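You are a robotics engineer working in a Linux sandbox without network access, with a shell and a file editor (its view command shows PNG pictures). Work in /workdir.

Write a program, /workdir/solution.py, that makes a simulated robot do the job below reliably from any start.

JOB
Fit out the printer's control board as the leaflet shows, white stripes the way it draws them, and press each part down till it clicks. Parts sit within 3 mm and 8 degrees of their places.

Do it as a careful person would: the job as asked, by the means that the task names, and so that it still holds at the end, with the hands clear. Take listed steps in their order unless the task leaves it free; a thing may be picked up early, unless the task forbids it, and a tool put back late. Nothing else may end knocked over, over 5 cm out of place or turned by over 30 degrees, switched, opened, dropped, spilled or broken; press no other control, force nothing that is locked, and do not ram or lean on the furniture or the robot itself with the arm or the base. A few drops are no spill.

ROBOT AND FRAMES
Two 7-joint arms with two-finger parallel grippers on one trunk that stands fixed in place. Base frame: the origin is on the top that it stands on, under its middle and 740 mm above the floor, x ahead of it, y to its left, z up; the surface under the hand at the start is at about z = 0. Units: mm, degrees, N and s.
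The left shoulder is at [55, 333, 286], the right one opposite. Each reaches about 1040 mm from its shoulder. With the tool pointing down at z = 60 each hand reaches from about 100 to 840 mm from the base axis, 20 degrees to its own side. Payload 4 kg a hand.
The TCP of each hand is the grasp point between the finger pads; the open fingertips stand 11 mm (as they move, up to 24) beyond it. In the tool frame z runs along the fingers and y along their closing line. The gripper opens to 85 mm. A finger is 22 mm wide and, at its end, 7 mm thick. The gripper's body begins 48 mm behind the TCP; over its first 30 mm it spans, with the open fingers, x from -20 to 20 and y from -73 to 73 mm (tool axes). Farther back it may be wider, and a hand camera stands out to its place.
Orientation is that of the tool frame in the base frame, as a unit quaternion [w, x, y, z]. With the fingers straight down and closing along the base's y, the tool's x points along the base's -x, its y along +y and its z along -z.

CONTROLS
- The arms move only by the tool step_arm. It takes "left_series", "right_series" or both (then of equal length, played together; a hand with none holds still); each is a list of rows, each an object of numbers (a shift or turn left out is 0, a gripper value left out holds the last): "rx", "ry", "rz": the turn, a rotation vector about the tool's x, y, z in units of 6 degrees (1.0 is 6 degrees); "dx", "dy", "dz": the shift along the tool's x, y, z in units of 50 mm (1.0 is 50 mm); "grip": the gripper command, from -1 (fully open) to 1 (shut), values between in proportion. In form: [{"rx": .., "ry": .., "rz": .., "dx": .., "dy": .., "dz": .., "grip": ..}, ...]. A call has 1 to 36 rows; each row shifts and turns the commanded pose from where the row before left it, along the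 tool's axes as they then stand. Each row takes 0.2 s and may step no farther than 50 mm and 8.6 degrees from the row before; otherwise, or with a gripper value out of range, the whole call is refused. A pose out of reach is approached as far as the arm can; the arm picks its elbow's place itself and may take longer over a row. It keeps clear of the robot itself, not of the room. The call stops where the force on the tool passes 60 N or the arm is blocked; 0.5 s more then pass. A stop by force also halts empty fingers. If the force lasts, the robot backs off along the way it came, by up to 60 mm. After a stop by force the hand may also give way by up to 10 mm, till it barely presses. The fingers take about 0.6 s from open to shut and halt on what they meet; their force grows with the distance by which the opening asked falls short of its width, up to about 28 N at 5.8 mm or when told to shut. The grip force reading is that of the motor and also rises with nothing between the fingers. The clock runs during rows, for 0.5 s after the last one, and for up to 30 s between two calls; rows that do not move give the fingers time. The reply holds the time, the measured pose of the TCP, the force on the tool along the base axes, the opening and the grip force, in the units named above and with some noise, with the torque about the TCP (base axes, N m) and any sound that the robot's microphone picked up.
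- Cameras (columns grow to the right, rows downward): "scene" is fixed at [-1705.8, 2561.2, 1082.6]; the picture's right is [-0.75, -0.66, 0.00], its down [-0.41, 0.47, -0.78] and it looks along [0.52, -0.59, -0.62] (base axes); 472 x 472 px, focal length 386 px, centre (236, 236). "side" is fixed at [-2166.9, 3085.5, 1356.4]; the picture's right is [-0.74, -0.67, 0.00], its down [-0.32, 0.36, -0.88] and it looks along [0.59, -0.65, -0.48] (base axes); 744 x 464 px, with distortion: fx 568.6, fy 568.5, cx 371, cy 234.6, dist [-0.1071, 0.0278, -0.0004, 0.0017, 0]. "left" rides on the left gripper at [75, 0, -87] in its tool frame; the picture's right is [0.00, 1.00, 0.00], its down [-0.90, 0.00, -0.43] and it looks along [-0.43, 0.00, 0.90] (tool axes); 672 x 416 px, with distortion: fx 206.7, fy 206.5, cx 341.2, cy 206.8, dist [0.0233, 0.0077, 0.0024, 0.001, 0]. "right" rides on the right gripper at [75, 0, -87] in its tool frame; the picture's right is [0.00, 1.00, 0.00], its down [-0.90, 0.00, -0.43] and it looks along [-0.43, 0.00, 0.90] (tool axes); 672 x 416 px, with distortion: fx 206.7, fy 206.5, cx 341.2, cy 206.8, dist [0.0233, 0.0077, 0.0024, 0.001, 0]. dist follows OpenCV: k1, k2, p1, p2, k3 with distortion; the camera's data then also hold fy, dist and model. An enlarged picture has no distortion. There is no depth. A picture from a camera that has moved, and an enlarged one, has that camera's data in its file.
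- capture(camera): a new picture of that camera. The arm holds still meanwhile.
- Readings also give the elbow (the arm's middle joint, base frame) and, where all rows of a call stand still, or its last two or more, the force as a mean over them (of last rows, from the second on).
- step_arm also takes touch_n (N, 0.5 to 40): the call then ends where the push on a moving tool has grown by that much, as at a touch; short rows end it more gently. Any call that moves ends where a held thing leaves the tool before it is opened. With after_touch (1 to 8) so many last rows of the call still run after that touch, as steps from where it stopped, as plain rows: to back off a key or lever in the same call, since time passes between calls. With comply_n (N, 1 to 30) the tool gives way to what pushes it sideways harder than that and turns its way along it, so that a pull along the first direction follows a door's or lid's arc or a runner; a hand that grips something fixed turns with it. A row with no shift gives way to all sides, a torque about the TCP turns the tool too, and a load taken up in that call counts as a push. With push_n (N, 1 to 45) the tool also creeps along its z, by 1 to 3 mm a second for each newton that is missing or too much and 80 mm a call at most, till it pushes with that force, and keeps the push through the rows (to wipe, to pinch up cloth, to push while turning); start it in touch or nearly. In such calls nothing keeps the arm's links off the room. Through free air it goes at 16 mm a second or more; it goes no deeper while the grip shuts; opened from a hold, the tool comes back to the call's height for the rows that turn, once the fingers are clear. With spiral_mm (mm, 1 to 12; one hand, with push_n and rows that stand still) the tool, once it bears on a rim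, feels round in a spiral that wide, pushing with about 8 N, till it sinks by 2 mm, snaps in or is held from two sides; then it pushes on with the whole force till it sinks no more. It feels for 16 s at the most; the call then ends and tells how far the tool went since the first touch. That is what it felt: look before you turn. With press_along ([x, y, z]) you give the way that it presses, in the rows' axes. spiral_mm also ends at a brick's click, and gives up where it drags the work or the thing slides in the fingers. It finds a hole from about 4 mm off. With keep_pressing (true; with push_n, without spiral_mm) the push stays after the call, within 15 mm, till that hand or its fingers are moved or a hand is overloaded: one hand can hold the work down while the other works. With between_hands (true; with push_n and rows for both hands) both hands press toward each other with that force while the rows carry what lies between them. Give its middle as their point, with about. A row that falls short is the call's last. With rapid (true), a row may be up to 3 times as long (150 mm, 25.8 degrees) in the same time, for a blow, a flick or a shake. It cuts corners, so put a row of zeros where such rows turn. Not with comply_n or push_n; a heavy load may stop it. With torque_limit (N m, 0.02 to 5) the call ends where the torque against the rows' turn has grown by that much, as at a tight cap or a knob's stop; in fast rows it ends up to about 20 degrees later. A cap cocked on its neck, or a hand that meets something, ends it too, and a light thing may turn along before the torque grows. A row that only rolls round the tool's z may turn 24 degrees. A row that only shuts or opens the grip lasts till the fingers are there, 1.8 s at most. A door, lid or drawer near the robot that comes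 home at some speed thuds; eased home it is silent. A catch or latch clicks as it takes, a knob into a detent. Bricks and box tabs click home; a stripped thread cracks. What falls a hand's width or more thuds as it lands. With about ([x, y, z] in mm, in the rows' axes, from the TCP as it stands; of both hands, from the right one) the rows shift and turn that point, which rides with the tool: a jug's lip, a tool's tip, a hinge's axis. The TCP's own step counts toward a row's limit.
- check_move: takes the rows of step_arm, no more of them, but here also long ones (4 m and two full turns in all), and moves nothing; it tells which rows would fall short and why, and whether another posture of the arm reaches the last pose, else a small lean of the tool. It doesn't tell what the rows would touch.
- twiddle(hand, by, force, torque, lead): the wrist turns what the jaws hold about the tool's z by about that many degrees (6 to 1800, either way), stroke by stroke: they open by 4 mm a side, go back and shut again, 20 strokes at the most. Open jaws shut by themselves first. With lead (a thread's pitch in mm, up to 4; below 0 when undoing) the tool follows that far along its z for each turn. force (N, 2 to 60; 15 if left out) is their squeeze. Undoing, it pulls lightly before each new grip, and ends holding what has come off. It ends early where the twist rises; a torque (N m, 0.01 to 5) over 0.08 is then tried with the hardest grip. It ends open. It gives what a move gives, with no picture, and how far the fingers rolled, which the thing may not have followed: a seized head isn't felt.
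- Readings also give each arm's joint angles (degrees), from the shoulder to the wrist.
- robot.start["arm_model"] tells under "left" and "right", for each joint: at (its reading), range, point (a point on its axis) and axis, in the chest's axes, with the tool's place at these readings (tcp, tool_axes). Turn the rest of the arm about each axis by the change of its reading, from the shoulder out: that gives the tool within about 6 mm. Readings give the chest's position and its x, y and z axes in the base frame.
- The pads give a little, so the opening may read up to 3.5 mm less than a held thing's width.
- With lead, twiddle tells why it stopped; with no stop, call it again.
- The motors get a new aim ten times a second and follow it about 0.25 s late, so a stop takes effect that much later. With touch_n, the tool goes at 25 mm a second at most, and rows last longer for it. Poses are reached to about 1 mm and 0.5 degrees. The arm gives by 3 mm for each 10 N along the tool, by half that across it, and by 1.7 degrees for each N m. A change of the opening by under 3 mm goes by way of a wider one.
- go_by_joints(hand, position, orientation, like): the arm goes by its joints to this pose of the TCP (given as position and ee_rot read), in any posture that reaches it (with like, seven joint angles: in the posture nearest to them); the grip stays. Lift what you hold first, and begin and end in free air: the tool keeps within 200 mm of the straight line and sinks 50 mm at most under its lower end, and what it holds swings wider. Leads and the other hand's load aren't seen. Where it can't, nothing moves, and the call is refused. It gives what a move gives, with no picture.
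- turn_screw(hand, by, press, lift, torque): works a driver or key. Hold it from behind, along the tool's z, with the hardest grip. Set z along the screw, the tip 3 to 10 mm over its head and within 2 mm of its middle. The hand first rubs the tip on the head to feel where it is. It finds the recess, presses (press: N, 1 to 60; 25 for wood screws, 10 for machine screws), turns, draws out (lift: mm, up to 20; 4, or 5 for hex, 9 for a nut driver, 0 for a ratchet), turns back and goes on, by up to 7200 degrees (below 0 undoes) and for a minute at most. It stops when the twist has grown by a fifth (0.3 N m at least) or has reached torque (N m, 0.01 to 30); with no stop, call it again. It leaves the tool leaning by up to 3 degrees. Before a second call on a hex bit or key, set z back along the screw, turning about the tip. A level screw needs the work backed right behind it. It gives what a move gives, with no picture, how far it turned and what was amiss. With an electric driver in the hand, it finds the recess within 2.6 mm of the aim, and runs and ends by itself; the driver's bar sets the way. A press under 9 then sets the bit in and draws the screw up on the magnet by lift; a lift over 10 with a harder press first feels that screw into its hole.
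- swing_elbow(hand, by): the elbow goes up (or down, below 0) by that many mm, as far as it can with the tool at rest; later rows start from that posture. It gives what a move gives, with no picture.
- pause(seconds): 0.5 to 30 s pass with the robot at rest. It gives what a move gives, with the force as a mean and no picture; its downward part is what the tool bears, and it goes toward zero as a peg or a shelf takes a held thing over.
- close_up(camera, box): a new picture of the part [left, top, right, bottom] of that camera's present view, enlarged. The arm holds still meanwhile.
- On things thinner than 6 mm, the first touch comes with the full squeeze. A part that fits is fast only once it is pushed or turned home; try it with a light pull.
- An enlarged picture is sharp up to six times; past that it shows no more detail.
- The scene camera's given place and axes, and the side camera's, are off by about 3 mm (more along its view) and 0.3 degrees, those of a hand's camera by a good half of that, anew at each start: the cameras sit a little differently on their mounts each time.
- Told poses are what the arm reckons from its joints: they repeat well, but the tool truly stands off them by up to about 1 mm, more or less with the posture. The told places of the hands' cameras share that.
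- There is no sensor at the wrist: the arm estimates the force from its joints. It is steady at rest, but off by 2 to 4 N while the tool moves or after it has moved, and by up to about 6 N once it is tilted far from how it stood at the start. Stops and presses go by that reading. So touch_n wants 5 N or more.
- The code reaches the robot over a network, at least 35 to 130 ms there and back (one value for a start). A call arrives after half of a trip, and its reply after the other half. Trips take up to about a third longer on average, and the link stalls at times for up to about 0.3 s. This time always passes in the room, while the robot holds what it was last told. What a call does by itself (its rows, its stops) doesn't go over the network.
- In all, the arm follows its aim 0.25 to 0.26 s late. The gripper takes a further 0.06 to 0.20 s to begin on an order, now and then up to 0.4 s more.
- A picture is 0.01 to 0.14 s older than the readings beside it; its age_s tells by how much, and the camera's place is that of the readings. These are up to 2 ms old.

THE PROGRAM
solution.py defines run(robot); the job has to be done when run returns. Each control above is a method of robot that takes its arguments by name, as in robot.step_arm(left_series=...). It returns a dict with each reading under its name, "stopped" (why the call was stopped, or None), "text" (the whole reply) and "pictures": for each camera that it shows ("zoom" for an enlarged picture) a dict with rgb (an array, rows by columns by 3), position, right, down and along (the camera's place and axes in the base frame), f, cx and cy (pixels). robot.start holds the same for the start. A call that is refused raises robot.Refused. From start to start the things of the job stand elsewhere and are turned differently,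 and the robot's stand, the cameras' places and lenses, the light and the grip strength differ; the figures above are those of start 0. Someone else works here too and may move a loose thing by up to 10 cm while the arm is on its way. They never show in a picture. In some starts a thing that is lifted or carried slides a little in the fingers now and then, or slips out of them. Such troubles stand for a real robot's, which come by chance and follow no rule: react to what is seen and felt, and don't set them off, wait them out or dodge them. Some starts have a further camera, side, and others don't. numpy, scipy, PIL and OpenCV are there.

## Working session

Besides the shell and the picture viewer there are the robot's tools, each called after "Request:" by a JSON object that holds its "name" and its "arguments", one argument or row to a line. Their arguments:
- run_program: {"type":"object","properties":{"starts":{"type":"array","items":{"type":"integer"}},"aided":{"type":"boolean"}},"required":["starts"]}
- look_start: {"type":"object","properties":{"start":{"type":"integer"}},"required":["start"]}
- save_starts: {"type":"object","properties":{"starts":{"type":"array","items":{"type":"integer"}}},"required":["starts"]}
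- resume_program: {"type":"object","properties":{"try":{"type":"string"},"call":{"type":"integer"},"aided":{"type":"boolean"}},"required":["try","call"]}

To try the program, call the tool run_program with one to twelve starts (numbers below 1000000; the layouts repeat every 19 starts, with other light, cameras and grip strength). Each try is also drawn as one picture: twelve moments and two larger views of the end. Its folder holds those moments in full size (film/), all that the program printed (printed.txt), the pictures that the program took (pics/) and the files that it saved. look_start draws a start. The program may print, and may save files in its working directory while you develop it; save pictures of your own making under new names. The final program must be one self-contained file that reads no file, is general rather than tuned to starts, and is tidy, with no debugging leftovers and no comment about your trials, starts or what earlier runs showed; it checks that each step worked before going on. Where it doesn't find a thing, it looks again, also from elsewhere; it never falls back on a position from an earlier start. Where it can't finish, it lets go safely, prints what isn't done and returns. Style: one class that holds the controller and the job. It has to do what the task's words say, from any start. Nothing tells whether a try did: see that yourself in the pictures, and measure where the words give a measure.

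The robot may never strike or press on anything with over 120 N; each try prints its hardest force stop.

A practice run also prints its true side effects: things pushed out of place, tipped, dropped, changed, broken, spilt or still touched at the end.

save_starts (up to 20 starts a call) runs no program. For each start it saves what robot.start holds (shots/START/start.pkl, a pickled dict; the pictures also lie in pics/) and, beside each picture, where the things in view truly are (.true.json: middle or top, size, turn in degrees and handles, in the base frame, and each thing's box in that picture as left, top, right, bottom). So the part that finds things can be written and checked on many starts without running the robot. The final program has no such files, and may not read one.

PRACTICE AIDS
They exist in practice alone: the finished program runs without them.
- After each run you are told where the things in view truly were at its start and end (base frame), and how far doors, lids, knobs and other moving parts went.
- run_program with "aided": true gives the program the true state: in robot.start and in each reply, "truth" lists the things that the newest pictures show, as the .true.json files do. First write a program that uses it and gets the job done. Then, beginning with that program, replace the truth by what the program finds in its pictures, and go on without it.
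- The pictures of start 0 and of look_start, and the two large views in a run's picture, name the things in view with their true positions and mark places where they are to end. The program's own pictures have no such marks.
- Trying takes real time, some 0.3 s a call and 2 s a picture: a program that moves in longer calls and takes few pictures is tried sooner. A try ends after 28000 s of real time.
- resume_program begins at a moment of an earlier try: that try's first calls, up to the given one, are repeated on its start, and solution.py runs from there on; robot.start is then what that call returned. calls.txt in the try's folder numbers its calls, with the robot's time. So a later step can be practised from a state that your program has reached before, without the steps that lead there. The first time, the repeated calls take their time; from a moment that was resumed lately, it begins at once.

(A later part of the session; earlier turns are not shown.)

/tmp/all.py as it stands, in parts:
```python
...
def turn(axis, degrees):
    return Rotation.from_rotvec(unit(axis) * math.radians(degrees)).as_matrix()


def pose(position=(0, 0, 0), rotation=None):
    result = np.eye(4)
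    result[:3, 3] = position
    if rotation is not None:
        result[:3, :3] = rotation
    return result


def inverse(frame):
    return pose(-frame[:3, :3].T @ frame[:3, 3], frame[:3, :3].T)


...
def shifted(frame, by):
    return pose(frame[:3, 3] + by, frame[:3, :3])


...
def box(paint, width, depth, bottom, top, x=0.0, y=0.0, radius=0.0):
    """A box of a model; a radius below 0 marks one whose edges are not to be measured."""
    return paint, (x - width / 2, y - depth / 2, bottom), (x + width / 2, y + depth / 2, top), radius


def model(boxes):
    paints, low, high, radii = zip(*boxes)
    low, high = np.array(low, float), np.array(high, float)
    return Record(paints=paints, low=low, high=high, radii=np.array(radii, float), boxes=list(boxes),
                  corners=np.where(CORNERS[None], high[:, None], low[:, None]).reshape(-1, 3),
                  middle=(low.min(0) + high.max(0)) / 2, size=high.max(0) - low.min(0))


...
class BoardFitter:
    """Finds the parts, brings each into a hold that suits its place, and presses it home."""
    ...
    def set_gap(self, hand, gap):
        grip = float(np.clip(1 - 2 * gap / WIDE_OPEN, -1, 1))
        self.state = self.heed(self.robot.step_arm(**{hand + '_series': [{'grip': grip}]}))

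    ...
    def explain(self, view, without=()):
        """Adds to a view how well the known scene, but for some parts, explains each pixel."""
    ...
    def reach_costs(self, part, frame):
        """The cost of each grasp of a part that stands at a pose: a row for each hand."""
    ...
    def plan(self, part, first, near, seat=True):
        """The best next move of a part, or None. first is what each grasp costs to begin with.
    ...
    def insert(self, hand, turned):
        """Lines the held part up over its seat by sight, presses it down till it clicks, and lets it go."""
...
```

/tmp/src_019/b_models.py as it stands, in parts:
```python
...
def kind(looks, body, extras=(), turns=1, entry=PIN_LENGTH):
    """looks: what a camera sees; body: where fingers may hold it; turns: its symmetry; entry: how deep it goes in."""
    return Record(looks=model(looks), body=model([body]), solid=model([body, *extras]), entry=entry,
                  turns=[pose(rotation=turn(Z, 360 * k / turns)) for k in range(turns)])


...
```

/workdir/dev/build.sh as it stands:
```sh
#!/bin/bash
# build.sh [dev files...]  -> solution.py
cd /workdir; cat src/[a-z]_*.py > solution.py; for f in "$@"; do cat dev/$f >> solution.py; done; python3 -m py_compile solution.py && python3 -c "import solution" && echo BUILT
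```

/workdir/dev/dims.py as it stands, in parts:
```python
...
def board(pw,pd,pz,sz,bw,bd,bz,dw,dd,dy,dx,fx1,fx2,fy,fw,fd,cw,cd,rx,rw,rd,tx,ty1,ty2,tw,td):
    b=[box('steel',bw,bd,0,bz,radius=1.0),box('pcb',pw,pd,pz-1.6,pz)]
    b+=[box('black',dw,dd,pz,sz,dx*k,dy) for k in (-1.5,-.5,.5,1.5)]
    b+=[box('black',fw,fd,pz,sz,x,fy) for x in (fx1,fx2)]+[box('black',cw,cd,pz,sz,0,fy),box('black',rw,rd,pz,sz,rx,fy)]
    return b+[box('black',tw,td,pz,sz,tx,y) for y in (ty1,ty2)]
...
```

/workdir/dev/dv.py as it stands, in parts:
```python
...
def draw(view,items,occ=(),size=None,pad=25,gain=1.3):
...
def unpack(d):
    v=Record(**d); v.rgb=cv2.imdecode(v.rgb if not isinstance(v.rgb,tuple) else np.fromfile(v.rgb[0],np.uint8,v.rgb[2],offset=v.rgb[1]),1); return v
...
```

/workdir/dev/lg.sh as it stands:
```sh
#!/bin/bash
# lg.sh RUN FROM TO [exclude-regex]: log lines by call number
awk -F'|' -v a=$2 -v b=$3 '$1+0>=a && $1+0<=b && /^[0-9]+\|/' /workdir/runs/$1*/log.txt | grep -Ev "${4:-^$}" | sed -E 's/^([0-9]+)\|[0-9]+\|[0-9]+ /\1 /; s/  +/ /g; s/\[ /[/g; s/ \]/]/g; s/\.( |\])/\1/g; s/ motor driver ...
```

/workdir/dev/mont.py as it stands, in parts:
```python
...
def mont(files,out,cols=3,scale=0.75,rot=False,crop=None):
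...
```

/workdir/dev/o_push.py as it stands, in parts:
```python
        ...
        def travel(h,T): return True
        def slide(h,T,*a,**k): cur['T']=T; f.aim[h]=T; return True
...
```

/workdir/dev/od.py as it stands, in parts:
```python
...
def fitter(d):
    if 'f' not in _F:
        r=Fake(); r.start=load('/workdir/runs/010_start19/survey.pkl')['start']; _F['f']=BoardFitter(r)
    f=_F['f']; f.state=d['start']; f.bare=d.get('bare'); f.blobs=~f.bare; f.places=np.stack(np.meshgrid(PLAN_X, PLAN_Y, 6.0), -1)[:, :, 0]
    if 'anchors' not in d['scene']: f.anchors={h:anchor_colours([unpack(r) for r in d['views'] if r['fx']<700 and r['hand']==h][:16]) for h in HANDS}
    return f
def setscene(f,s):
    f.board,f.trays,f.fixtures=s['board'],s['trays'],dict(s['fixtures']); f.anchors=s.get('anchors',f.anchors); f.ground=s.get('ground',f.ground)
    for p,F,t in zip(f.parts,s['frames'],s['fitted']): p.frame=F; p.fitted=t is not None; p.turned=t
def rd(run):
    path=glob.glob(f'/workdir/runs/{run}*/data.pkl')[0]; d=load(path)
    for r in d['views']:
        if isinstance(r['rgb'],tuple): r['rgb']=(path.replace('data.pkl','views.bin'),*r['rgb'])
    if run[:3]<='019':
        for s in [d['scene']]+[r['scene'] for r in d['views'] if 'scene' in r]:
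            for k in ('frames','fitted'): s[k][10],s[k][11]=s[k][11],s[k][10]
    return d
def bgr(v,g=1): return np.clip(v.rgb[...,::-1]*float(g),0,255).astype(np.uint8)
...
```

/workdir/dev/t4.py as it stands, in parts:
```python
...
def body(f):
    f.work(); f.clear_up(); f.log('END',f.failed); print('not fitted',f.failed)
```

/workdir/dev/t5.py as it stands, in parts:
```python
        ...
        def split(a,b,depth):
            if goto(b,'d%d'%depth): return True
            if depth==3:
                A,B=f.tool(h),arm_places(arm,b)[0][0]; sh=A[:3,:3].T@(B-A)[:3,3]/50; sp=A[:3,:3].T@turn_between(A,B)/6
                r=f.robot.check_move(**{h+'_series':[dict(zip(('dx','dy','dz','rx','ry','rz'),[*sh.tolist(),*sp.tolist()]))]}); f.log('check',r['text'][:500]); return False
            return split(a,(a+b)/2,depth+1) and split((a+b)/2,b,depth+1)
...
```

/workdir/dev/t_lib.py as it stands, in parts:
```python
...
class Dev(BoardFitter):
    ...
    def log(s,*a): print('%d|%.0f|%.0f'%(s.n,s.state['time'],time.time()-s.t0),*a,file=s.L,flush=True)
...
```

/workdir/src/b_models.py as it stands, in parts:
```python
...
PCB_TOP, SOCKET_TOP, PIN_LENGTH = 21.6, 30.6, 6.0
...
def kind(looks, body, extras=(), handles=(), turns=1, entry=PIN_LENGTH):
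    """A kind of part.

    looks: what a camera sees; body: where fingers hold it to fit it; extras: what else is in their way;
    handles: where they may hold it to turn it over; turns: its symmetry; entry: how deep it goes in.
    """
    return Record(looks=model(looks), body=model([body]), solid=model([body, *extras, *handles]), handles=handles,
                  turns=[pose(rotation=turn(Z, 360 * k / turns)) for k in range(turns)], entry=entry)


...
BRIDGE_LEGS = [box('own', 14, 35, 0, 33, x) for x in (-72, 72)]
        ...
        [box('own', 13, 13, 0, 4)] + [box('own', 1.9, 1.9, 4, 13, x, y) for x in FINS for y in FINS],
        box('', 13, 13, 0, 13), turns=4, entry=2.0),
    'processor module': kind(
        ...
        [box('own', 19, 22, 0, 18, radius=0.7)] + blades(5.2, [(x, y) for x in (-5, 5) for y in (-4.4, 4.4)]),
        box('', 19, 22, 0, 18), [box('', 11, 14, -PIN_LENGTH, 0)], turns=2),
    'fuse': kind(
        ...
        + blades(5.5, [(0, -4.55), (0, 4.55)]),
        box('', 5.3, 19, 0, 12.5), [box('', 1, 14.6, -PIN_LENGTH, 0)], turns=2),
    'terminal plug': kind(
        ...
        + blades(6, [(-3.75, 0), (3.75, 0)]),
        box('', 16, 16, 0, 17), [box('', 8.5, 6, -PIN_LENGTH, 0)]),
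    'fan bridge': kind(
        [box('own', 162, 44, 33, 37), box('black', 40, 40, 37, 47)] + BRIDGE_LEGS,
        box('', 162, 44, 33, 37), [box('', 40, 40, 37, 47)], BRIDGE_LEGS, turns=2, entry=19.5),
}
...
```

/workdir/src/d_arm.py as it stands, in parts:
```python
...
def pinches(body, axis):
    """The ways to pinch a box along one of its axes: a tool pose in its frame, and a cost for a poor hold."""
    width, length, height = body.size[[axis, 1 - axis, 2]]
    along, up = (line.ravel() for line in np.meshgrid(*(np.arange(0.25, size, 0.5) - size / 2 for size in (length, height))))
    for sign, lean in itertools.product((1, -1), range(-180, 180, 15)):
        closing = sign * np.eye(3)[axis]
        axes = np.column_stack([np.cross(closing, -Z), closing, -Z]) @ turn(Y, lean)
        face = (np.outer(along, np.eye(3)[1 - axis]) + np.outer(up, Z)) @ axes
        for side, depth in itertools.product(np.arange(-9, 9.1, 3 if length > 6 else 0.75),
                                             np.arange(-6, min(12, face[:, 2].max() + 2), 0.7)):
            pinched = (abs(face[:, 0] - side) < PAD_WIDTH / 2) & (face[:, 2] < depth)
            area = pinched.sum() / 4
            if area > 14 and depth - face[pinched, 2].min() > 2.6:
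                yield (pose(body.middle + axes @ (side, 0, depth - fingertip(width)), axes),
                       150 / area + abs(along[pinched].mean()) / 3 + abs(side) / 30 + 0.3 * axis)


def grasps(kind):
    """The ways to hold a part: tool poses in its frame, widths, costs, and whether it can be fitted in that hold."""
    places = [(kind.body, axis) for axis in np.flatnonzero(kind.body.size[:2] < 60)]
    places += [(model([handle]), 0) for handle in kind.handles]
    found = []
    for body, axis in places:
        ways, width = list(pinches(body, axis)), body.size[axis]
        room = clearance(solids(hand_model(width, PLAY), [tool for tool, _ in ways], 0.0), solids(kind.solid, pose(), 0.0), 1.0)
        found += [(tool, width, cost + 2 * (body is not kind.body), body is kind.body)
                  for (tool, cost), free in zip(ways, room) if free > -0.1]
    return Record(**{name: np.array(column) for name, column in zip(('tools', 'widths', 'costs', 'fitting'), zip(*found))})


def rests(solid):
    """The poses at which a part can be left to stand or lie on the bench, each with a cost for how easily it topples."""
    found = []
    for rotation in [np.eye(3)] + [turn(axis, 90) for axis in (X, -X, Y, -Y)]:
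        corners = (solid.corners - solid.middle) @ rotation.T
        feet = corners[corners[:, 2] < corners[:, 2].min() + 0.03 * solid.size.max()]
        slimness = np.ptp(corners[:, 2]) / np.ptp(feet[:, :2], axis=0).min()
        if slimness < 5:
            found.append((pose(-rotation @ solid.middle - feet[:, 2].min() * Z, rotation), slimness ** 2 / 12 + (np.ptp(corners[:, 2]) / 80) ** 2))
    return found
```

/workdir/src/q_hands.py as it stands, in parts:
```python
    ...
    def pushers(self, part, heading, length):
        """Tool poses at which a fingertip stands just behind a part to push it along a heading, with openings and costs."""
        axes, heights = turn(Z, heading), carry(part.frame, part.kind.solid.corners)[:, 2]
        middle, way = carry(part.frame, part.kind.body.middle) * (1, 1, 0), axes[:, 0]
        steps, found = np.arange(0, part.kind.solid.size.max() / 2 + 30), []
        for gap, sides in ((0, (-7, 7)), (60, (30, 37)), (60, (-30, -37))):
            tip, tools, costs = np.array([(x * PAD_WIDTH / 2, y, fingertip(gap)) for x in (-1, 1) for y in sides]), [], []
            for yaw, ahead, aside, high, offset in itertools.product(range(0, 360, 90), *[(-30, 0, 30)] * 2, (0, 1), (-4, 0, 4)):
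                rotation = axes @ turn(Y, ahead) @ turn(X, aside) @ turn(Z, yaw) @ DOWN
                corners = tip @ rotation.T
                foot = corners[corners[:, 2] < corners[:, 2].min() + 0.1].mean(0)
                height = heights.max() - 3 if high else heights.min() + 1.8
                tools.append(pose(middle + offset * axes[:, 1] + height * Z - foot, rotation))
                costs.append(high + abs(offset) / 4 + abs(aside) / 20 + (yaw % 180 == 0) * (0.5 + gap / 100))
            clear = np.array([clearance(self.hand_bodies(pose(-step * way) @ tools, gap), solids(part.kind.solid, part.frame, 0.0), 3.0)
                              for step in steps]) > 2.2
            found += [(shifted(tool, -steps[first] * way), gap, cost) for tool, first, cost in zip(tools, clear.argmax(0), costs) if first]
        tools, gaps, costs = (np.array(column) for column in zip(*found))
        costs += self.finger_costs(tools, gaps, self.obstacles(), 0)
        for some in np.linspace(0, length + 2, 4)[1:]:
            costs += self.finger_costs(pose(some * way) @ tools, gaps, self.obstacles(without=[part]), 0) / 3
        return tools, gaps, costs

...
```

```bash
cd /workdir && python3 - <<'E'
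def sub(p,a,b):
    s=open(p).read(); assert s.count(a)==1,(p,a,s.count(a)); open(p,'w').write(s.replace(a,b))
B='src/b_models.py'
sub(B,"handles: where they may hold it to turn it over; turns","handles: other boxes, each with an axis, by which they may move it; turns")
sub(B,"solid=model([body, *extras, *handles])","solid=model([body, *extras])")
sub(B,"box('', 13, 13, 0, 13), turns=4","box('', 13, 13, 0, 13), [], [(box('', 13, 13, 0, 13), 2)], turns=4")
sub(B,"[box('', 11, 14, -PIN_LENGTH, 0)], turns=2","[box('', 11, 14, -PIN_LENGTH, 0)], [(box('', 6, 8, -PIN_LENGTH, 18), 2)], turns=2")
sub(B,"[box('', 1, 14.6, -PIN_LENGTH, 0)], turns=2","[box('', 1, 14.6, -PIN_LENGTH, 0)], [(box('', 3, 14, -PIN_LENGTH, 12.5), 2)], turns=2")
sub(B,"[box('', 8.5, 6, -PIN_LENGTH, 0)]),","[box('', 8.5, 6, -PIN_LENGTH, 0)], [(box('', 8.5, 6, -PIN_LENGTH, 17), 2)]),")
sub(B,"[box('', 40, 40, 37, 47)], BRIDGE_LEGS, turns=2","[box('', 40, 40, 37, 47), *BRIDGE_LEGS], [(leg, 0) for leg in BRIDGE_LEGS], turns=2")
D='src/d_arm.py'
sub(D,"""    width, length, height = body.size[[axis, 1 - axis, 2]]
""","""    order = [axis, *np.delete(range(3), axis)]
    (width, length, height), (across, lengthwise, upright) = body.size[order], np.eye(3)[order]
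""")
sub(D,"""        closing = sign * np.eye(3)[axis]
        axes = np.column_stack([np.cross(closing, -Z), closing, -Z]) @ turn(Y, lean)
        face = (np.outer(along, np.eye(3)[1 - axis]) + np.outer(up, Z)) @ axes
""","""        axes = np.column_stack([np.cross(sign * across, -upright), sign * across, -upright]) @ turn(Y, lean)
        face = (np.outer(along, lengthwise) + np.outer(up, upright)) @ axes
""")
sub(D,"np.arange(-9, 9.1, 3 if length > 6 else 0.75)","np.arange(-9, 9.1, 0.75 if axis == 1 and length < 6 else 3)")
sub(D,"places += [(model([handle]), 0) for handle in kind.handles]","places += [(model([handle]), axis) for handle, axis in kind.handles]")
sub(D,"cost + 2 * (body is not kind.body)","cost + 5 * (body is not kind.body)")
sub(D,"(np.ptp(corners[:, 2]) / 80) ** 2","(np.ptp(corners[:, 2]) / 48) ** 2")
sub('src/q_hands.py',"(0, 1), (-4, 0, 4))","(0, 1), range(-8, 9, 4))")
E
python3 dev/o_push.py; cat > /tmp/a.py <<'E'
exec(open('/workdir/dev/od.py').read())
for run in ('021_start82','021_start91'):
  d=rd(run); f=fitter(d); s=[r for r in d['views'] if 'prior' in r][0]['scene']; setscene(f,s)
  for p in f.parts[4:5]+f.parts[9:]:
    t0=time.time(); m=f.plan(p,f.reach_costs(p,p.frame),p.frame[:3,3]); g=p.kind.grasps
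    print(p.name,len(g.costs),m and (m.hand,float(g.widths[m.grasp]),round(float(m.cost),1),m.stage is not None),'%.0fs'%(time.time()-t0))
E
python3 /tmp/a.py
```

```text
021_start85 ['plan left w18 c22.7 STAGE up[-1.  0.  0.]']
020_start80 ['plan right w18 c24.7 STAGE up[1. 0. 0.]']
020_start80 ['plan left w18 c22.6 STAGE up[-1.  0.  0.]']
purple heat sink 21528 ('right', 13.0, 1.4, False) 1s
yellow relay 20704 ('left', 19.0, 1.0, False) 1s
red fuse 28594 None 2s
blue fuse 28594 ('left', 19.0, 28.8, True) 2s
grey terminal plug 20600 ('left', 16.0, 1.2, False) 1s
green terminal plug 20600 ('right', 16.0, 1.1, False) 1s
pale fan bridge 13152 ('left', 44.0, 2.4, False) 0s
purple heat sink 21528 ('right', 13.0, 2.7, False) 1s
yellow relay 20704 ('right', 19.0, 1.3, False) 1s
red fuse 28594 ('left', 19.0, 17.2, True) 2s
blue fuse 28594 ('right', 19.0, 16.3, True) 2s
grey terminal plug 20600 ('left', 16.0, 6.6, False) 1s
green terminal plug 20600 ('left', 16.0, 1.1, False) 1s
pale fan bridge 13152 ('left', 44.0, 2.4, False) 0s
```

```bash
cd /workdir && cat > dev/t_drop.py <<'E'
# practice only: lets some parts fall over the board, to exercise the recovery
RATE=0.2
def _ins(s,hand,turned):
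    L=s.held[hand]; p=L.part
    if not hasattr(s,'rng'): s.rng=np.random.default_rng(int(abs(s.robot.start['right_position'][0]*10+s.robot.start['left_position'][1]*1000)))
    if not hasattr(p,'tested'):
        p.tested=True
        if s.rng.random()<RATE:
            spot=(s.rng.uniform(-85,85),s.rng.uniform(-60,50),p.seat[2,3]+s.rng.uniform(40,60))
            if s.travel(hand,s.board@pose(spot)@turned@inverse(L.hold)):
                s.log('TESTDROP',p.name,np.round(spot)); s.set_gap(hand,L.width+25); s.slide(hand,shifted(s.aim[hand],10*Z)); s.set_gap(hand,0); return
    BoardFitter.insert(s,hand,turned)
Dev.insert=_ins
E
dev/build.sh t_lib.py t4.py t_drop.py; for s in 95 96 108 104 99 107 112 110; do echo -n "$s:$((s%19)) "; done
```

```text
BUILT
95:0 96:1 108:13 104:9 99:4 107:12 112:17 110:15 
```

Request:
{"name": "run_program", "arguments": {
  "starts": [95,96,108,104,99,107,112,110]
}}

```text
start 95: the program ran to its end; ended at 2092 s after 1117 calls; force stops 0; side effects: none; picture: runs/025_start95/film.png
truly, at the start (base frame, mm): control board middle [348.0, 462.0, 21.0], turned 57.0 degrees; purple motor driver middle [490.0, 369.0, 7.0], turned 169.0 degrees; green motor driver middle [425.0, 868.0, 7.0], turned 173.0 degrees; red motor driver middle [401.0, 651.0, 11.0], turned 23.0 degrees; orange motor driver middle [213.0, 657.0, 7.0], turned -109.0 degrees; processor module middle [347.0, 301.0, 7.0], turned -136.0 degrees; bed relay middle [165.0, 103.0, 12.0], turned -19.0 degrees; blue fuse middle [468.0, 314.0, 3.0], turned 63.0 degrees; red fuse middle [296.0, 177.0, 7.0], turned -142.0 degrees; green terminal plug middle [426.0, 311.0, 12.0], turned 111.0 degrees; grey terminal plug middle [355.0, 168.0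, 16.0], turned -129.0 degrees; purple heat sink middle [507.0, 706.0, 7.0], turned -12.0 degrees; green heat sink middle [175.0, 595.0, 7.0], turned -137.0 degrees; red heat sink middle [245.0, 827.0, 7.0], turned 139.0 degrees; orange heat sink middle [337.0, 846.0, 7.0], turned -125.0 degrees; fan bridge middle [594.0, 814.0, 24.0], turned 103.0 degrees
truly, at the end (base frame, mm): control board middle [348.0, 462.0, 21.0], turned 57.0 degrees; purple motor driver middle [297.0, 438.0, 32.0], turned 57.0 degrees; green motor driver middle [314.0, 465.0, 32.0], turned 57.0 degrees; red motor driver middle [331.0, 492.0, 32.0], turned 57.0 degrees; orange motor driver middle [349.0, 519.0, 32.0], turned 57.0 degrees; processor module middle [371.0, 447.0, 32.0], turned 57.0 degrees; bed relay middle [390.0, 478.0, 37.0], turned 57.0 degrees; blue fuse middle [352.0, 419.0, 34.0], turned -123.0 degrees; red fuse middle [337.0, 395.0, 34.0], turned -121.0 degrees; green terminal plug middle [422.0, 498.0, 37.0], turned 57.0 degrees; grey terminal plug middle [394.0, 516.0, 37.0], turned 58.0 degrees; purple heat sink middle [298.0, 437.0, 44.0], turned -123.0 degrees; green heat sink middle [316.0, 464.0, 44.0], turned -123.0 degrees; red heat sink middle [333.0, 491.0, 44.0], turned -33.0 degrees; orange heat sink middle [351.0, 518.0, 44.0], turned -123.0 degrees; fan bridge middle [323.0, 478.0, 46.0], turned -123.0 degrees
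not fitted []

start 96: the program ran to its end; ended at 1962 s after 1011 calls; force stops 0; side effects: none; picture: runs/025_start96/film.png
truly, at the start (base frame, mm): control board middle [464.0, 18.0, 21.0], turned -89.0 degrees; purple motor driver middle [161.0, 262.0, 7.0], turned 39.0 degrees; red motor driver middle [325.0, 87.0, 7.0], turned -67.0 degrees; orange motor driver middle [299.0, 137.0, 7.0], turned 142.0 degrees; processor module middle [287.0, 11.0, 7.0], turned -97.0 degrees; bed relay middle [571.0, -283.0, 12.0], turned -172.0 degrees; blue fuse middle [184.0, -69.0, 3.0], turned 0.0 degrees; red fuse middle [337.0, -9.0, 3.0], turned 27.0 degrees; green terminal plug middle [244.0, -242.0, 8.0], turned -11.0 degrees; grey terminal plug middle [244.0, -179.0, 8.0], turned 85.0 degrees; purple heat sink middle [651.0, 267.0, 7.0], turned 25.0 degrees; green heat sink middle [233.0, 239.0, 7.0], turned -146.0 degrees; red heat sink middle [271.0, 93.0, 7.0], turned -22.0 degrees; orange heat sink middle [333.0, 453.0, 7.0], turned -30.0 degrees; fan bridge middle [573.0, 422.0, 24.0], turned -127.0 degrees; right module tray middle [391.0, -184.0, 7.0], turned -93.0 degrees
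truly, at the end (base frame, mm): control board middle [464.0, 18.0, 21.0], turned -89.0 degrees; purple motor driver middle [493.0, 67.0, 32.0], turned -89.0 degrees; green motor driver middle [494.0, 35.0, 32.0], turned -89.0 degrees; red motor driver middle [494.0, 3.0, 32.0], turned -89.0 degrees; orange motor driver middle [495.0, -29.0, 32.0], turned -89.0 degrees; processor module middle [470.0, 57.0, 29.0], turned -179.0 degrees; bed relay middle [438.0, -18.0, 37.0], turned -89.0 degrees; blue fuse middle [437.0, 51.0, 34.0], turned 91.0 degrees; red fuse middle [436.0, 79.0, 34.0], turned 91.0 degrees; green terminal plug middle [424.0, -53.0, 37.0], turned -89.0 degrees; grey terminal plug middle [457.0, -52.0, 37.0], turned -89.0 degrees; purple heat sink middle [491.0, 66.0, 44.0], turned 91.0 degrees; green heat sink middle [492.0, 34.0, 44.0], turned -89.0 degrees; red heat sink middle [492.0, 2.0, 44.0], turned -89.0 degrees; orange heat sink middle [493.0, -30.0, 44.0], turned -89.0 degrees; fan bridge middle [494.0, 19.0, 46.0], turned 91.0 degrees
not fitted ['blue processor module']

start 108: the program ran to its end; ended at 1262 s after 735 calls; force stops 0; side effects: none; picture: runs/025_start108/film.png
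truly, at the start (base frame, mm): control board middle [462.0, -64.0, 21.0], turned -91.0 degrees; purple motor driver middle [229.0, 336.0, 7.0], turned 97.0 degrees; green motor driver middle [320.0, 190.0, 11.0], turned 38.0 degrees; red motor driver middle [452.0, 146.0, 11.0], turned -20.0 degrees; orange motor driver middle [378.0, 356.0, 7.0], turned -45.0 degrees; processor module middle [226.0, -280.0, 7.0], turned -177.0 degrees; bed relay middle [218.0, -366.0, 10.0], turned 46.0 degrees; blue fuse middle [347.0, -77.0, 3.0], turned 7.0 degrees; red fuse middle [317.0, 78.0, 3.0], turned -57.0 degrees; green terminal plug middle [339.0, -145.0, 12.0], turned 169.0 degrees; grey terminal plug middle [205.0, -315.0, 12.0], turned -32.0 degrees; purple heat sink middle [274.0, -76.0, 7.0], turned -95.0 degrees; green heat sink middle [426.0, 81.0, 7.0], turned 152.0 degrees; red heat sink middle [248.0, 109.0, 7.0], turned -22.0 degrees; orange heat sink middle [381.0, 71.0, 7.0], turned 93.0 degrees; fan bridge middle [579.0, 350.0, 24.0], turned -23.0 degrees
truly, at the end (base frame, mm): control board middle [463.0, -64.0, 21.0], turned -91.0 degrees; purple motor driver middle [494.0, -16.0, 32.0], turned -91.0 degrees; green motor driver middle [493.0, -48.0, 32.0], turned -91.0 degrees; red motor driver middle [492.0, -80.0, 32.0], turned -91.0 degrees; orange motor driver middle [492.0, -112.0, 32.0], turned -91.0 degrees; processor module middle [436.0, -63.0, 32.0], turned -91.0 degrees; bed relay middle [435.0, -99.0, 37.0], turned -91.0 degrees; blue fuse middle [437.0, -29.0, 34.0], turned 89.0 degrees; red fuse middle [437.0, -1.0, 34.0], turned 89.0 degrees; green terminal plug middle [420.0, -133.0, 37.0], turned -91.0 degrees; grey terminal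 plug middle [453.0, -134.0, 37.0], turned -91.0 degrees; purple heat sink middle [492.0, -16.0, 44.0], turned 179.0 degrees; green heat sink middle [491.0, -48.0, 44.0], turned 89.0 degrees; red heat sink middle [490.0, -80.0, 44.0], turned 179.0 degrees; orange heat sink middle [490.0, -112.0, 44.0], turned -91.0 degrees; fan bridge middle [493.0, -64.0, 46.0], turned -91.0 degrees
not fitted []

start 104: the program ran to its end; ended at 1283 s after 687 calls; force stops 0; side effects: none; picture: runs/025_start104/film.png
truly, at the start (base frame, mm): control board middle [461.0, 7.0, 21.0], turned -92.0 degrees; purple motor driver middle [357.0, 95.0, 7.0], turned -156.0 degrees; green motor driver middle [296.0, 131.0, 7.0], turned 172.0 degrees; red motor driver middle [452.0, 253.0, 11.0], turned 126.0 degrees; orange motor driver middle [222.0, 152.0, 7.0], turned 76.0 degrees; processor module middle [280.0, -187.0, 17.0], turned 64.0 degrees; bed relay middle [498.0, -187.0, 12.0], turned 9.0 degrees; blue fuse middle [232.0, -203.0, 11.0], turned 103.0 degrees; red fuse middle [375.0, -228.0, 7.0], turned -167.0 degrees; green terminal plug middle [340.0, 20.0, 12.0], turned 87.0 degrees; grey terminal plug middle [444.0, -207.0, 16.0], turned 43.0 degrees; purple heat sink middle [437.0, 150.0, 7.0], turned 95.0 degrees; green heat sink middle [293.0, 61.0, 7.0], turned 136.0 degrees; red heat sink middle [333.0, -88.0, 7.0], turned -3.0 degrees; orange heat sink middle [434.0, 401.0, 7.0], turned -82.0 degrees; fan bridge middle [549.0, 327.0, 24.0], turned 99.0 degrees
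truly, at the end (base frame, mm): control board middle [461.0, 7.0, 21.0], turned -92.0 degrees; purple motor driver middle [493.0, 54.0, 32.0], turned -92.0 degrees; green motor driver middle [492.0, 22.0, 32.0], turned -92.0 degrees; red motor driver middle [491.0, -10.0, 32.0], turned -92.0 degrees; orange motor driver middle [490.0, -42.0, 32.0], turned -92.0 degrees; processor module middle [435.0, 8.0, 32.0], turned -92.0 degrees; bed relay middle [434.0, -28.0, 37.0], turned -92.0 degrees; blue fuse middle [436.0, 42.0, 34.0], turned 86.0 degrees; red fuse middle [437.0, 70.0, 34.0], turned 89.0 degrees; green terminal plug middle [417.0, -62.0, 36.0], turned -92.0 degrees; grey terminal plug middle [451.0, -63.0, 37.0], turned -92.0 degrees; purple heat sink middle [491.0, 54.0, 44.0], turned 179.0 degrees; green heat sink middle [517.0, -180.0, 7.0], turned -17.0 degrees; red heat sink middle [489.0, -10.0, 44.0], turned 88.0 degrees; orange heat sink middle [488.0, -42.0, 44.0], turned -2.0 degrees; fan bridge middle [491.0, 6.0, 46.0], turned 88.0 degrees
not fitted ['green heat sink']

start 99: the program ran to its end; ended at 1992 s after 1071 calls; force stops 0; side effects: none; picture: runs/025_start99/film.png
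truly, at the start (base frame, mm): control board middle [417.0, 102.0, 21.0], turned -90.0 degrees; purple motor driver middle [281.0, 15.0, 7.0], turned -78.0 degrees; green motor driver middle [273.0, 197.0, 7.0], turned -129.0 degrees; orange motor driver middle [399.0, 331.0, 11.0], turned -142.0 degrees; processor module middle [215.0, 147.0, 7.0], turned 129.0 degrees; bed relay middle [219.0, 63.0, 12.0], turned 90.0 degrees; blue fuse middle [402.0, -203.0, 11.0], turned 1.0 degrees; red fuse middle [352.0, -71.0, 7.0], turned -89.0 degrees; green terminal plug middle [305.0, 55.0, 12.0], turned -29.0 degrees; grey terminal plug middle [293.0, -272.0, 12.0], turned 89.0 degrees; purple heat sink middle [289.0, 477.0, 7.0], turned 21.0 degrees; green heat sink middle [223.0, 286.0, 11.0], turned -101.0 degrees; red heat sink middle [191.0, 257.0, 7.0], turned -29.0 degrees; fan bridge middle [554.0, 422.0, 24.0], turned 51.0 degrees; board leaflet middle [586.0, 102.0, 133.0], turned -90.0 degrees; left module tray middle [318.0, 350.0, 7.0], turned -90.0 degrees
truly, at the end (base frame, mm): control board middle [417.0, 101.0, 21.0], turned -90.0 degrees; purple motor driver middle [447.0, 149.0, 32.0], turned -90.0 degrees; green motor driver middle [447.0, 117.0, 32.0], turned -90.0 degrees; orange motor driver middle [447.0, 53.0, 32.0], turned -90.0 degrees; processor module middle [391.0, 101.0, 32.0], turned -90.0 degrees; bed relay middle [390.0, 65.0, 37.0], turned 90.0 degrees; blue fuse middle [391.0, 135.0, 34.0], turned 90.0 degrees; red fuse middle [391.0, 163.0, 34.0], turned 90.0 degrees; green terminal plug middle [375.0, 31.0, 36.0], turned -90.0 degrees; grey terminal plug middle [409.0, 31.0, 37.0], turned -90.0 degrees; purple heat sink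 middle [445.0, 149.0, 44.0], turned -90.0 degrees; green heat sink middle [445.0, 117.0, 44.0], turned -180.0 degrees; fan bridge middle [447.0, 101.0, 46.0], turned 90.0 degrees; blue lead middle [313.0, -640.0, 3.0]; yellow lead middle [337.0, -580.0, 3.0]; red lead middle [361.0, -640.0, 3.0]
not fitted []

start 107: the program ran to its end; ended at 1621 s after 871 calls; force stops 0; side effects: none; picture: runs/025_start107/film.png
truly, at the start (base frame, mm): control board middle [462.0, 136.0, 21.0], turned -91.0 degrees; purple motor driver middle [351.0, 553.0, 7.0], turned -148.0 degrees; green motor driver middle [322.0, 211.0, 7.0], turned -19.0 degrees; red motor driver middle [454.0, 330.0, 15.0], turned -168.0 degrees; orange motor driver middle [165.0, 441.0, 7.0], turned -148.0 degrees; processor module middle [430.0, -80.0, 11.0], turned -121.0 degrees; bed relay middle [194.0, 113.0, 12.0], turned 106.0 degrees; blue fuse middle [435.0, 278.0, 3.0], turned -68.0 degrees; red fuse middle [344.0, 15.0, 3.0], turned 6.0 degrees; green terminal plug middle [215.0, -208.0, 8.0], turned 104.0 degrees; grey terminal plug middle [339.0, 62.0, 12.0], turned 36.0 degrees; purple heat sink middle [420.0, 547.0, 7.0], turned 155.0 degrees; green heat sink middle [592.0, 392.0, 7.0], turned 64.0 degrees; red heat sink middle [392.0, 332.0, 11.0], turned -6.0 degrees; orange heat sink middle [183.0, 192.0, 7.0], turned 41.0 degrees; fan bridge middle [616.0, 517.0, 24.0], turned -89.0 degrees
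truly, at the end (base frame, mm): control board middle [463.0, 136.0, 21.0], turned -91.0 degrees; purple motor driver middle [493.0, 184.0, 32.0], turned -91.0 degrees; green motor driver middle [493.0, 152.0, 32.0], turned -91.0 degrees; red motor driver middle [493.0, 120.0, 32.0], turned -91.0 degrees; processor module middle [436.0, 136.0, 33.0], turned -91.0 degrees; bed relay middle [436.0, 100.0, 37.0], turned 89.0 degrees; blue fuse middle [437.0, 170.0, 34.0], turned 89.0 degrees; red fuse middle [437.0, 198.0, 34.0], turned 90.0 degrees; green terminal plug middle [420.0, 66.0, 37.0], turned -91.0 degrees; grey terminal plug middle [453.0, 66.0, 36.0], turned -91.0 degrees; purple heat sink middle [491.0, 184.0, 44.0], turned 179.0 degrees; green heat sink middle [491.0, 152.0, 44.0], turned -90.0 degrees; red heat sink middle [491.0, 120.0, 44.0], turned -1.0 degrees; fan bridge middle [493.0, 136.0, 46.0], turned -90.0 degrees; blue lead middle [363.0, -590.0, 3.0]
not fitted []

start 112: the program ran to its end; ended at 1384 s after 774 calls; force stops 0; side effects: none; picture: runs/025_start112/film.png
truly, at the start (base frame, mm): control board middle [458.0, -100.0, 21.0], turned -90.0 degrees; purple motor driver middle [252.0, -185.0, 7.0], turned -86.0 degrees; green motor driver middle [440.0, 18.0, 7.0], turned -170.0 degrees; red motor driver middle [368.0, 286.0, 7.0], turned -4.0 degrees; orange motor driver middle [274.0, 97.0, 11.0], turned -114.0 degrees; processor module middle [310.0, -489.0, 7.0], turned -39.0 degrees; bed relay middle [432.0, -298.0, 16.0], turned -68.0 degrees; blue fuse middle [180.0, -384.0, 3.0], turned -40.0 degrees; red fuse middle [421.0, -378.0, 7.0], turned 117.0 degrees; green terminal plug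 middle [416.0, -237.0, 12.0], turned -13.0 degrees; grey terminal plug middle [469.0, -287.0, 16.0], turned 156.0 degrees; purple heat sink middle [235.0, 242.0, 7.0], turned -107.0 degrees; green heat sink middle [528.0, 136.0, 7.0], turned 6.0 degrees; red heat sink middle [208.0, -149.0, 7.0], turned -97.0 degrees; orange heat sink middle [329.0, -78.0, 7.0], turned -119.0 degrees; fan bridge middle [617.0, 276.0, 24.0], turned -83.0 degrees
truly, at the end (base frame, mm): control board middle [458.0, -100.0, 21.0], turned -90.0 degrees; purple motor driver middle [488.0, -52.0, 32.0], turned -90.0 degrees; green motor driver middle [488.0, -84.0, 32.0], turned -90.0 degrees; red motor driver middle [488.0, -116.0, 32.0], turned -90.0 degrees; orange motor driver middle [488.0, -148.0, 32.0], turned -90.0 degrees; processor module middle [431.0, -100.0, 32.0], turned -90.0 degrees; bed relay middle [431.0, -136.0, 37.0], turned -90.0 degrees; blue fuse middle [432.0, -66.0, 34.0], turned 91.0 degrees; red fuse middle [432.0, -38.0, 34.0], turned 90.0 degrees; green terminal plug middle [416.0, -170.0, 37.0], turned -90.0 degrees; grey terminal plug middle [449.0, -170.0, 37.0], turned -90.0 degrees; purple heat sink middle [486.0, -52.0, 44.0], turned -89.0 degrees; green heat sink middle [486.0, -84.0, 44.0], turned -90.0 degrees; orange heat sink middle [486.0, -148.0, 44.0], turned 0.0 degrees; fan bridge middle [488.0, -100.0, 46.0], turned -90.0 degrees; blue plug middle [363.0, -578.0, 8.0], turned 0.0 degrees
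not fitted []

start 110: the program ran to its end; ended at 1417 s after 756 calls; force stops 0; side effects: none; picture: runs/025_start110/film.png
truly, at the start (base frame, mm): control board middle [400.0, 244.0, 21.0], turned 58.0 degrees; purple motor driver middle [417.0, 419.0, 13.0], turned 36.0 degrees; green motor driver middle [238.0, 337.0, 7.0], turned -61.0 degrees; red motor driver middle [372.0, 610.0, 7.0], turned 66.0 degrees; orange motor driver middle [381.0, 693.0, 7.0], turned -11.0 degrees; processor module middle [306.0, 19.0, 13.0], turned -26.0 degrees; bed relay middle [193.0, 168.0, 12.0], turned 3.0 degrees; red fuse middle [393.0, -26.0, 11.0], turned 35.0 degrees; green terminal plug middle [195.0, -56.0, 12.0], turned 145.0 degrees; grey terminal plug middle [330.0, 62.0, 12.0], turned -22.0 degrees; green heat sink middle [352.0, 560.0, 11.0], turned 102.0 degrees; red heat sink middle [426.0, 651.0, 7.0], turned 146.0 degrees; fan bridge middle [620.0, 605.0, 24.0], turned 66.0 degrees; right module tray middle [387.0, 4.0, 7.0], turned -88.0 degrees; board leaflet middle [631.0, 259.0, 133.0], turned -90.0 degrees; left module tray middle [383.0, 491.0, 7.0], turned -94.0 degrees
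truly, at the end (base frame, mm): control board middle [400.0, 244.0, 21.0], turned 57.0 degrees; purple motor driver middle [349.0, 220.0, 32.0], turned 58.0 degrees; green motor driver middle [366.0, 247.0, 32.0], turned 57.0 degrees; red motor driver middle [383.0, 273.0, 32.0], turned 57.0 degrees; orange motor driver middle [401.0, 300.0, 32.0], turned 58.0 degrees; processor module middle [423.0, 229.0, 32.0], turned 58.0 degrees; bed relay middle [443.0, 259.0, 37.0], turned -123.0 degrees; blue fuse middle [405.0, 200.0, 34.0], turned -122.0 degrees; red fuse middle [389.0, 177.0, 34.0], turned 57.0 degrees; green terminal plug middle [474.0, 280.0, 37.0], turned 57.0 degrees; grey terminal plug middle [445.0, 298.0, 37.0], turned 57.0 degrees; green heat sink middle [368.0, 245.0, 44.0], turned -33.0 degrees; red heat sink middle [385.0, 272.0, 44.0], turned -32.0 degrees; fan bridge middle [375.0, 260.0, 46.0], turned -123.0 degrees
not fitted []
```

```bash
cd /workdir; cat > dev/drops.sh <<'E'
#!/bin/bash
# drops.sh RUN : per part, drops / surveys / nudges / look_agains / calls
for d in /workdir/runs/$1*; do awk -v d=$(basename $d | cut -d_ -f2) -F'|' '
/=====/{split($3,a," "); name=a[3]" "a[4]; c0=$1; td=rd=sv=nu=la=mi=rf=0}
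/TESTDROP/{td++} /left the tool/&&/!/{rd++} / survey missing/{sv++} / nudge /{nu++} / look_again /{la++} /press_in False/{mi++} /travel FAILED/{rf++}
/FITTED/{ if(td||rd||sv||nu||la>1||mi||rf>1||$0~/NOT/) printf "%s %s %d-%d%s%s%s%s%s%s%s%s\n",d,name,c0,$1,td?" TEST":"",rd?" slip"rd:"",sv?" survey"sv:"",nu?" nudge"nu:"",la?" look"la:"",mi?" miss"mi:"",rf?" notravel"rf:"",($0~/NOT/)?" FAIL":""}' $d/log.txt; done
E
chmod +x dev/drops.sh; dev/drops.sh 025
```

```text
start104 green heat 251-348 TEST survey1 nudge10 look11 notravel1 FAIL
start104 red heat 348-436 TEST survey1 notravel1
start107 purple motor 117-264 TEST nudge4 look5
start107 red motor 292-361 TEST
start107 blue fuse 605-746 TEST survey1 notravel1
start107 pale fan 823-869 TEST
start108 green heat 210-323 TEST survey1 notravel1
start108 red heat 323-414 TEST survey1
start108 grey terminal 626-657 notravel4
start110 purple heat 201-247 notravel2
start110 yellow relay 344-439 TEST survey1 notravel1
start110 red fuse 439-597 TEST survey1 notravel1
start112 purple heat 290-404 TEST survey1 notravel1
start112 grey terminal 623-720 TEST
start95 red motor 185-436 survey3 look1 notravel3
start95 orange motor 436-549 TEST survey1 notravel1
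start95 red heat 595-705 TEST survey1 notravel1
start95 grey terminal 881-1043 TEST survey1 notravel1
start96 green motor 162-333 slip2 survey2 notravel6
start96 blue processor 485-780 TEST survey4 notravel3 FAIL
start99 green heat 214-297 survey1 nudge1 look2 notravel1
start99 red heat 297-405 TEST survey1
start99 blue processor 433-567 slip1 survey1 notravel2
start99 pale fan 735-1068 TEST survey3 look6 notravel2
```

```bash
cd /workdir && X='slide True|hold True|set_gap|press_in True|snap|board True|seat True True|! step_arm stopped|sight d|REFUSED'; W=165 dev/lg.sh 025_start104 251 348 "$X" | head -40; echo; W=165 dev/lg.sh 025_start96 485 780 "$X" | head -40
```

```text
251 FITTED purpleS
251 ===== greenS greenS c[292.4 61.4 6.5] up[0 0 1] yaw-134
251 plan greenS left w13 lean0 c1.1 cost 1.5 SEAT
261 plan greenS left w13 lean0 c1.1 cost 1.1 SEAT
262 TESTDROP greenS [79 -28 93]
263 ! step_arm None ['heard: thud']
268 identify [430 -70 30] nothing
268 travel FAILED left [340 855 430] z[0 0 -1] x[0 -1 0] from [42 37 1 93 -15 44 -121]
315 identify right [518 -174 6] greenS c[516 -174.5 6.6] up[0 0 -1] yaw-23 m 0.93 s 0.90 | other None | alt 0.72
315 survey missing [] (131s)
315 plan greenS None
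317 identify right [516 -174 7] greenS c[516.5 -174.8 6.7] up[0 0 -1] yaw157 m 0.92 s 0.84 | other None | alt 0.74
317 look_again greenS True (9s)
317 plan greenS None
317 pushers heading 90 length 30 best inf
317 bring_tips None n0 None
317 pushers heading 90 length 15 best inf
317 bring_tips None n0 None
317 nudge greenS
319 identify right [517 -175 7] greenS c[516.7 -174.9 6.7] up[0 0 -1] yaw-23 m 0.93 s 0.87 | other None | alt 0.76
319 look_again greenS True (13s)
319 plan greenS None
319 pushers heading 90 length 30 best inf
319 bring_tips None n0 None
319 pushers heading 90 length 15 best inf
319 bring_tips None n0 None
319 pushers heading 270 length 6 best 5.6
323 bring_tips right n4 at [502.8 -152.9 26.1] z[0.5 0 -0.87] y[-0.87 0 -0.5] gap 0 (22s)
329 nudge greenS (37s)
332 identify right [517 -181 7] greenS c[516.6 -180 6.7] up[0 0 -1] yaw163 m 0.87 s 0.75 | other None | alt 0.73
332 look_again greenS True (17s)
332 plan greenS None
332 pushers heading 90 length 30 best inf
332 bring_tips None n0 None
332 pushers heading 90 length 15 best inf
332 bring_tips None n0 None
332 nudge greenS (9s)
334 identify right [517 -180 7] greenS c[516.8 -180.2 6.6] up[0 0 -1] yaw-17 m 0.86 s 0.73 | other None | alt 0.71
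334 look_again greenS True (14s)
334 plan greenS None

485 FITTED orangeS
485 ===== CPU CPU c[286 10.5 7.4] up[0 0 1] yaw-97
485 plan CPU left w22 lean0 c1.5 cost 1.8 SEAT
495 plan CPU left w22 lean0 c1.5 cost 1.8 SEAT
496 TESTDROP CPU [14 18 86]
502 identify [482 4 30] nothing
502 travel FAILED left [390 795 430] z[0 0 -1] x[0 -1 0] from [43 35 0 96 12 41 128]
549 identify right [466 56 30] CPU c[467.7 57.6 28.8] up[-0.01 -0.01 -1] yaw-3 m 0.40 s 0.79 | other None | alt 0.19
551 identify right [464 78 30] CPU c[467.9 57.6 28.9] up[0 0 -1] yaw177 m 0.54 s 0.87 | other None | alt 0.48
554 identify right [464 78 30] CPU c[468 57.4 27.2] up[-0.72 0.35 -0.6] yaw-13 m 0.38 s 0.68 | other None | alt 0.29
557 identify right [464 34 30] CPU c[471.9 51.3 43.3] up[-0.09 -0.58 -0.81] yaw-42 m 0.06 s 0.32 | other None | alt 0.05
560 identify [544 -44 6] nothing
563 identify right [504 -426 6] CPU c[514.7 -418 8.8] up[-0.16 -0.1 -0.98] yaw88 m 0.22 s 0.61 | other None | alt 0.09
567 identify right [434 -704 6] CPU c[431.5 -677.8 20] up[-0.15 -0.69 -0.71] yaw-172 m 0.27 s 0.38 | other None | alt 0.21
570 identify right [434 -404 6] CPU c[429.2 -385.8 20.3] up[0.4 -0.64 -0.65] yaw16 m 0.20 s 0.47 | other None | alt 0.17
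572 identify [278 -138 12] nothing
572 survey missing ['CPU'] (192s)
594 travel FAILED left [340 855 430] z[0 0 -1] x[0 -1 0] from [-85 -2 4 104 0 78 -90]
618 identify left [550 -386 6] CPU c[517.2 -415.7 9.9] up[-0.01 -0.01 -1] yaw90 m 0.22 s 0.41 | other None | alt 0.23
625 identify right [460 -702 6] CPU c[473 -715.9 10.8] up[0.07 -0.2 0.98] yaw-9 m 0.18 s 0.30 | other None | alt 0.15
629 identify right [458 -724 6] CPU c[468.7 -711.7 9.6] up[-0.25 0 0.97] yaw-1 m 0.24 s 0.43 | other None | alt 0.17
634 identify right [460 -746 6] CPU c[468.4 -712.4 12] up[0.5 -0.2 0.84] yaw0 m 0.25 s 0.48 | other None | alt 0.11
638 identify right [464 52 30] CPU c[465.8 54.9 30.3] up[-0.34 -0.75 -0.56] yaw-44 m 0.22 s 0.32 | other None | alt 0.18
640 identify right [466 74 30] CPU c[466.3 63.3 25.5] up[0.22 -0.54 -0.81] yaw-170 m 0.14 s 0.45 | other None | alt 0.09
642 identify [252 238 12] nothing
644 identify [254 260 12] nothing
647 identify right [526 -384 6] CPU c[511.8 -393.9 9.5] up[0.09 0.06 -0.99] yaw-91 m 0.22 s 0.38 | other None | alt 0.15
647 survey missing ['CPU'] (216s)
692 identify left [464 40 30] CPU c[468.5 56.4 30.2] up[0 0 -1] yaw177 m 0.66 s 0.88 | other None | alt 0.64
694 identify left [464 40 30] CPU c[466.9 55.5 29.3] up[-0.41 0.27 -0.87] yaw5 m 0.37 s 0.60 | other None | alt 0.24
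696 identify left [466 62 30] CPU c[464.7 56.5 29.9] up[0 0 -1] yaw-3 m 0.41 s 0.75 | other None | alt 0.44
699 identify [542 -46 6] nothing
702 identify left [500 -424 6] CPU c[490.9 -428 8.7] up[-0.51 0.03 -0.86] yaw90 m 0.24 s 0.62 | other None | alt 0.19
707 identify [432 -548 6] nothing
709 identify [440 -502 6] nothing
712 identify right [434 -360 6] CPU c[429.2 -381.1 17.9] up[0.52 -0.5 -0.69] yaw12 m 0.23 s 0.36 | other None | alt 0.23
714 identify right [436 -382 6] CPU c[428.6 -381.9 18.7] up[0.51 -0.57 -0.64] yaw12 m 0.15 s 0.32 | other None | alt 0.20
716 identify right [388 -380 6] CPU c[378.4 -389.6 21.6] up[0.28 -0.87 0.41] yaw-58 m -0.05 s 0.22 | other None | alt 0.00
718 identify right [386 -402 6] CPU c[368.3 -417.1 20.2] up[0.65 0.63 0.41] yaw-83 m -0.06 s 0.16 | other None | alt None
718 survey missing ['CPU'] (216s)
```

```bash
cd /workdir && cat > dev/o_v.py <<'E'
# o_v.py [-u] RUN:calls ... : examine views with the best answer (and the 'usual' mask with -u)
exec(open('/workdir/dev/od.py').read())
U='-u' in sys.argv; ims=[]
for a in [a for a in sys.argv[1:] if a!='-u']:
    run,calls=a.split(':'); d=rd(run); f=fitter(d); P={p.name:p for p in f.parts}
    for r in d['views']:
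        if str(r['call']) in calls.split(','):
            v=unpack(r); items=[]
            if r.get('answers'): items=[(P[r['answers'][0][0]].kind.looks,r['answers'][0][1])]
            elif 'fit' in r: items=[(P[r['part']].kind.looks,r['fit'])]
            ims.append(cv2.resize(draw(v,items,gain=1.15) if items else bgr(v,1.15),(470,291),interpolation=cv2.INTER_AREA))
            if U:
                setscene(f,r['scene']); v=f.explain(v,[P[n] for n in r.get('parts',[r.get('part')])]); ims.append(cv2.resize(cv2.cvtColor((np.nan_to_num(v.usual,nan=.5)*255).astype(np.uint8),cv2.COLOR_GRAY2BGR),(470,291),interpolation=cv2.INTER_AREA))
mont(ims,'pics/m.png',min(len(ims),4 if U else 3),1)
E
python3 dev/o_v.py -u 025_start104:317,332 025_start96:502,549,551,692
```

```text
(no output)
```

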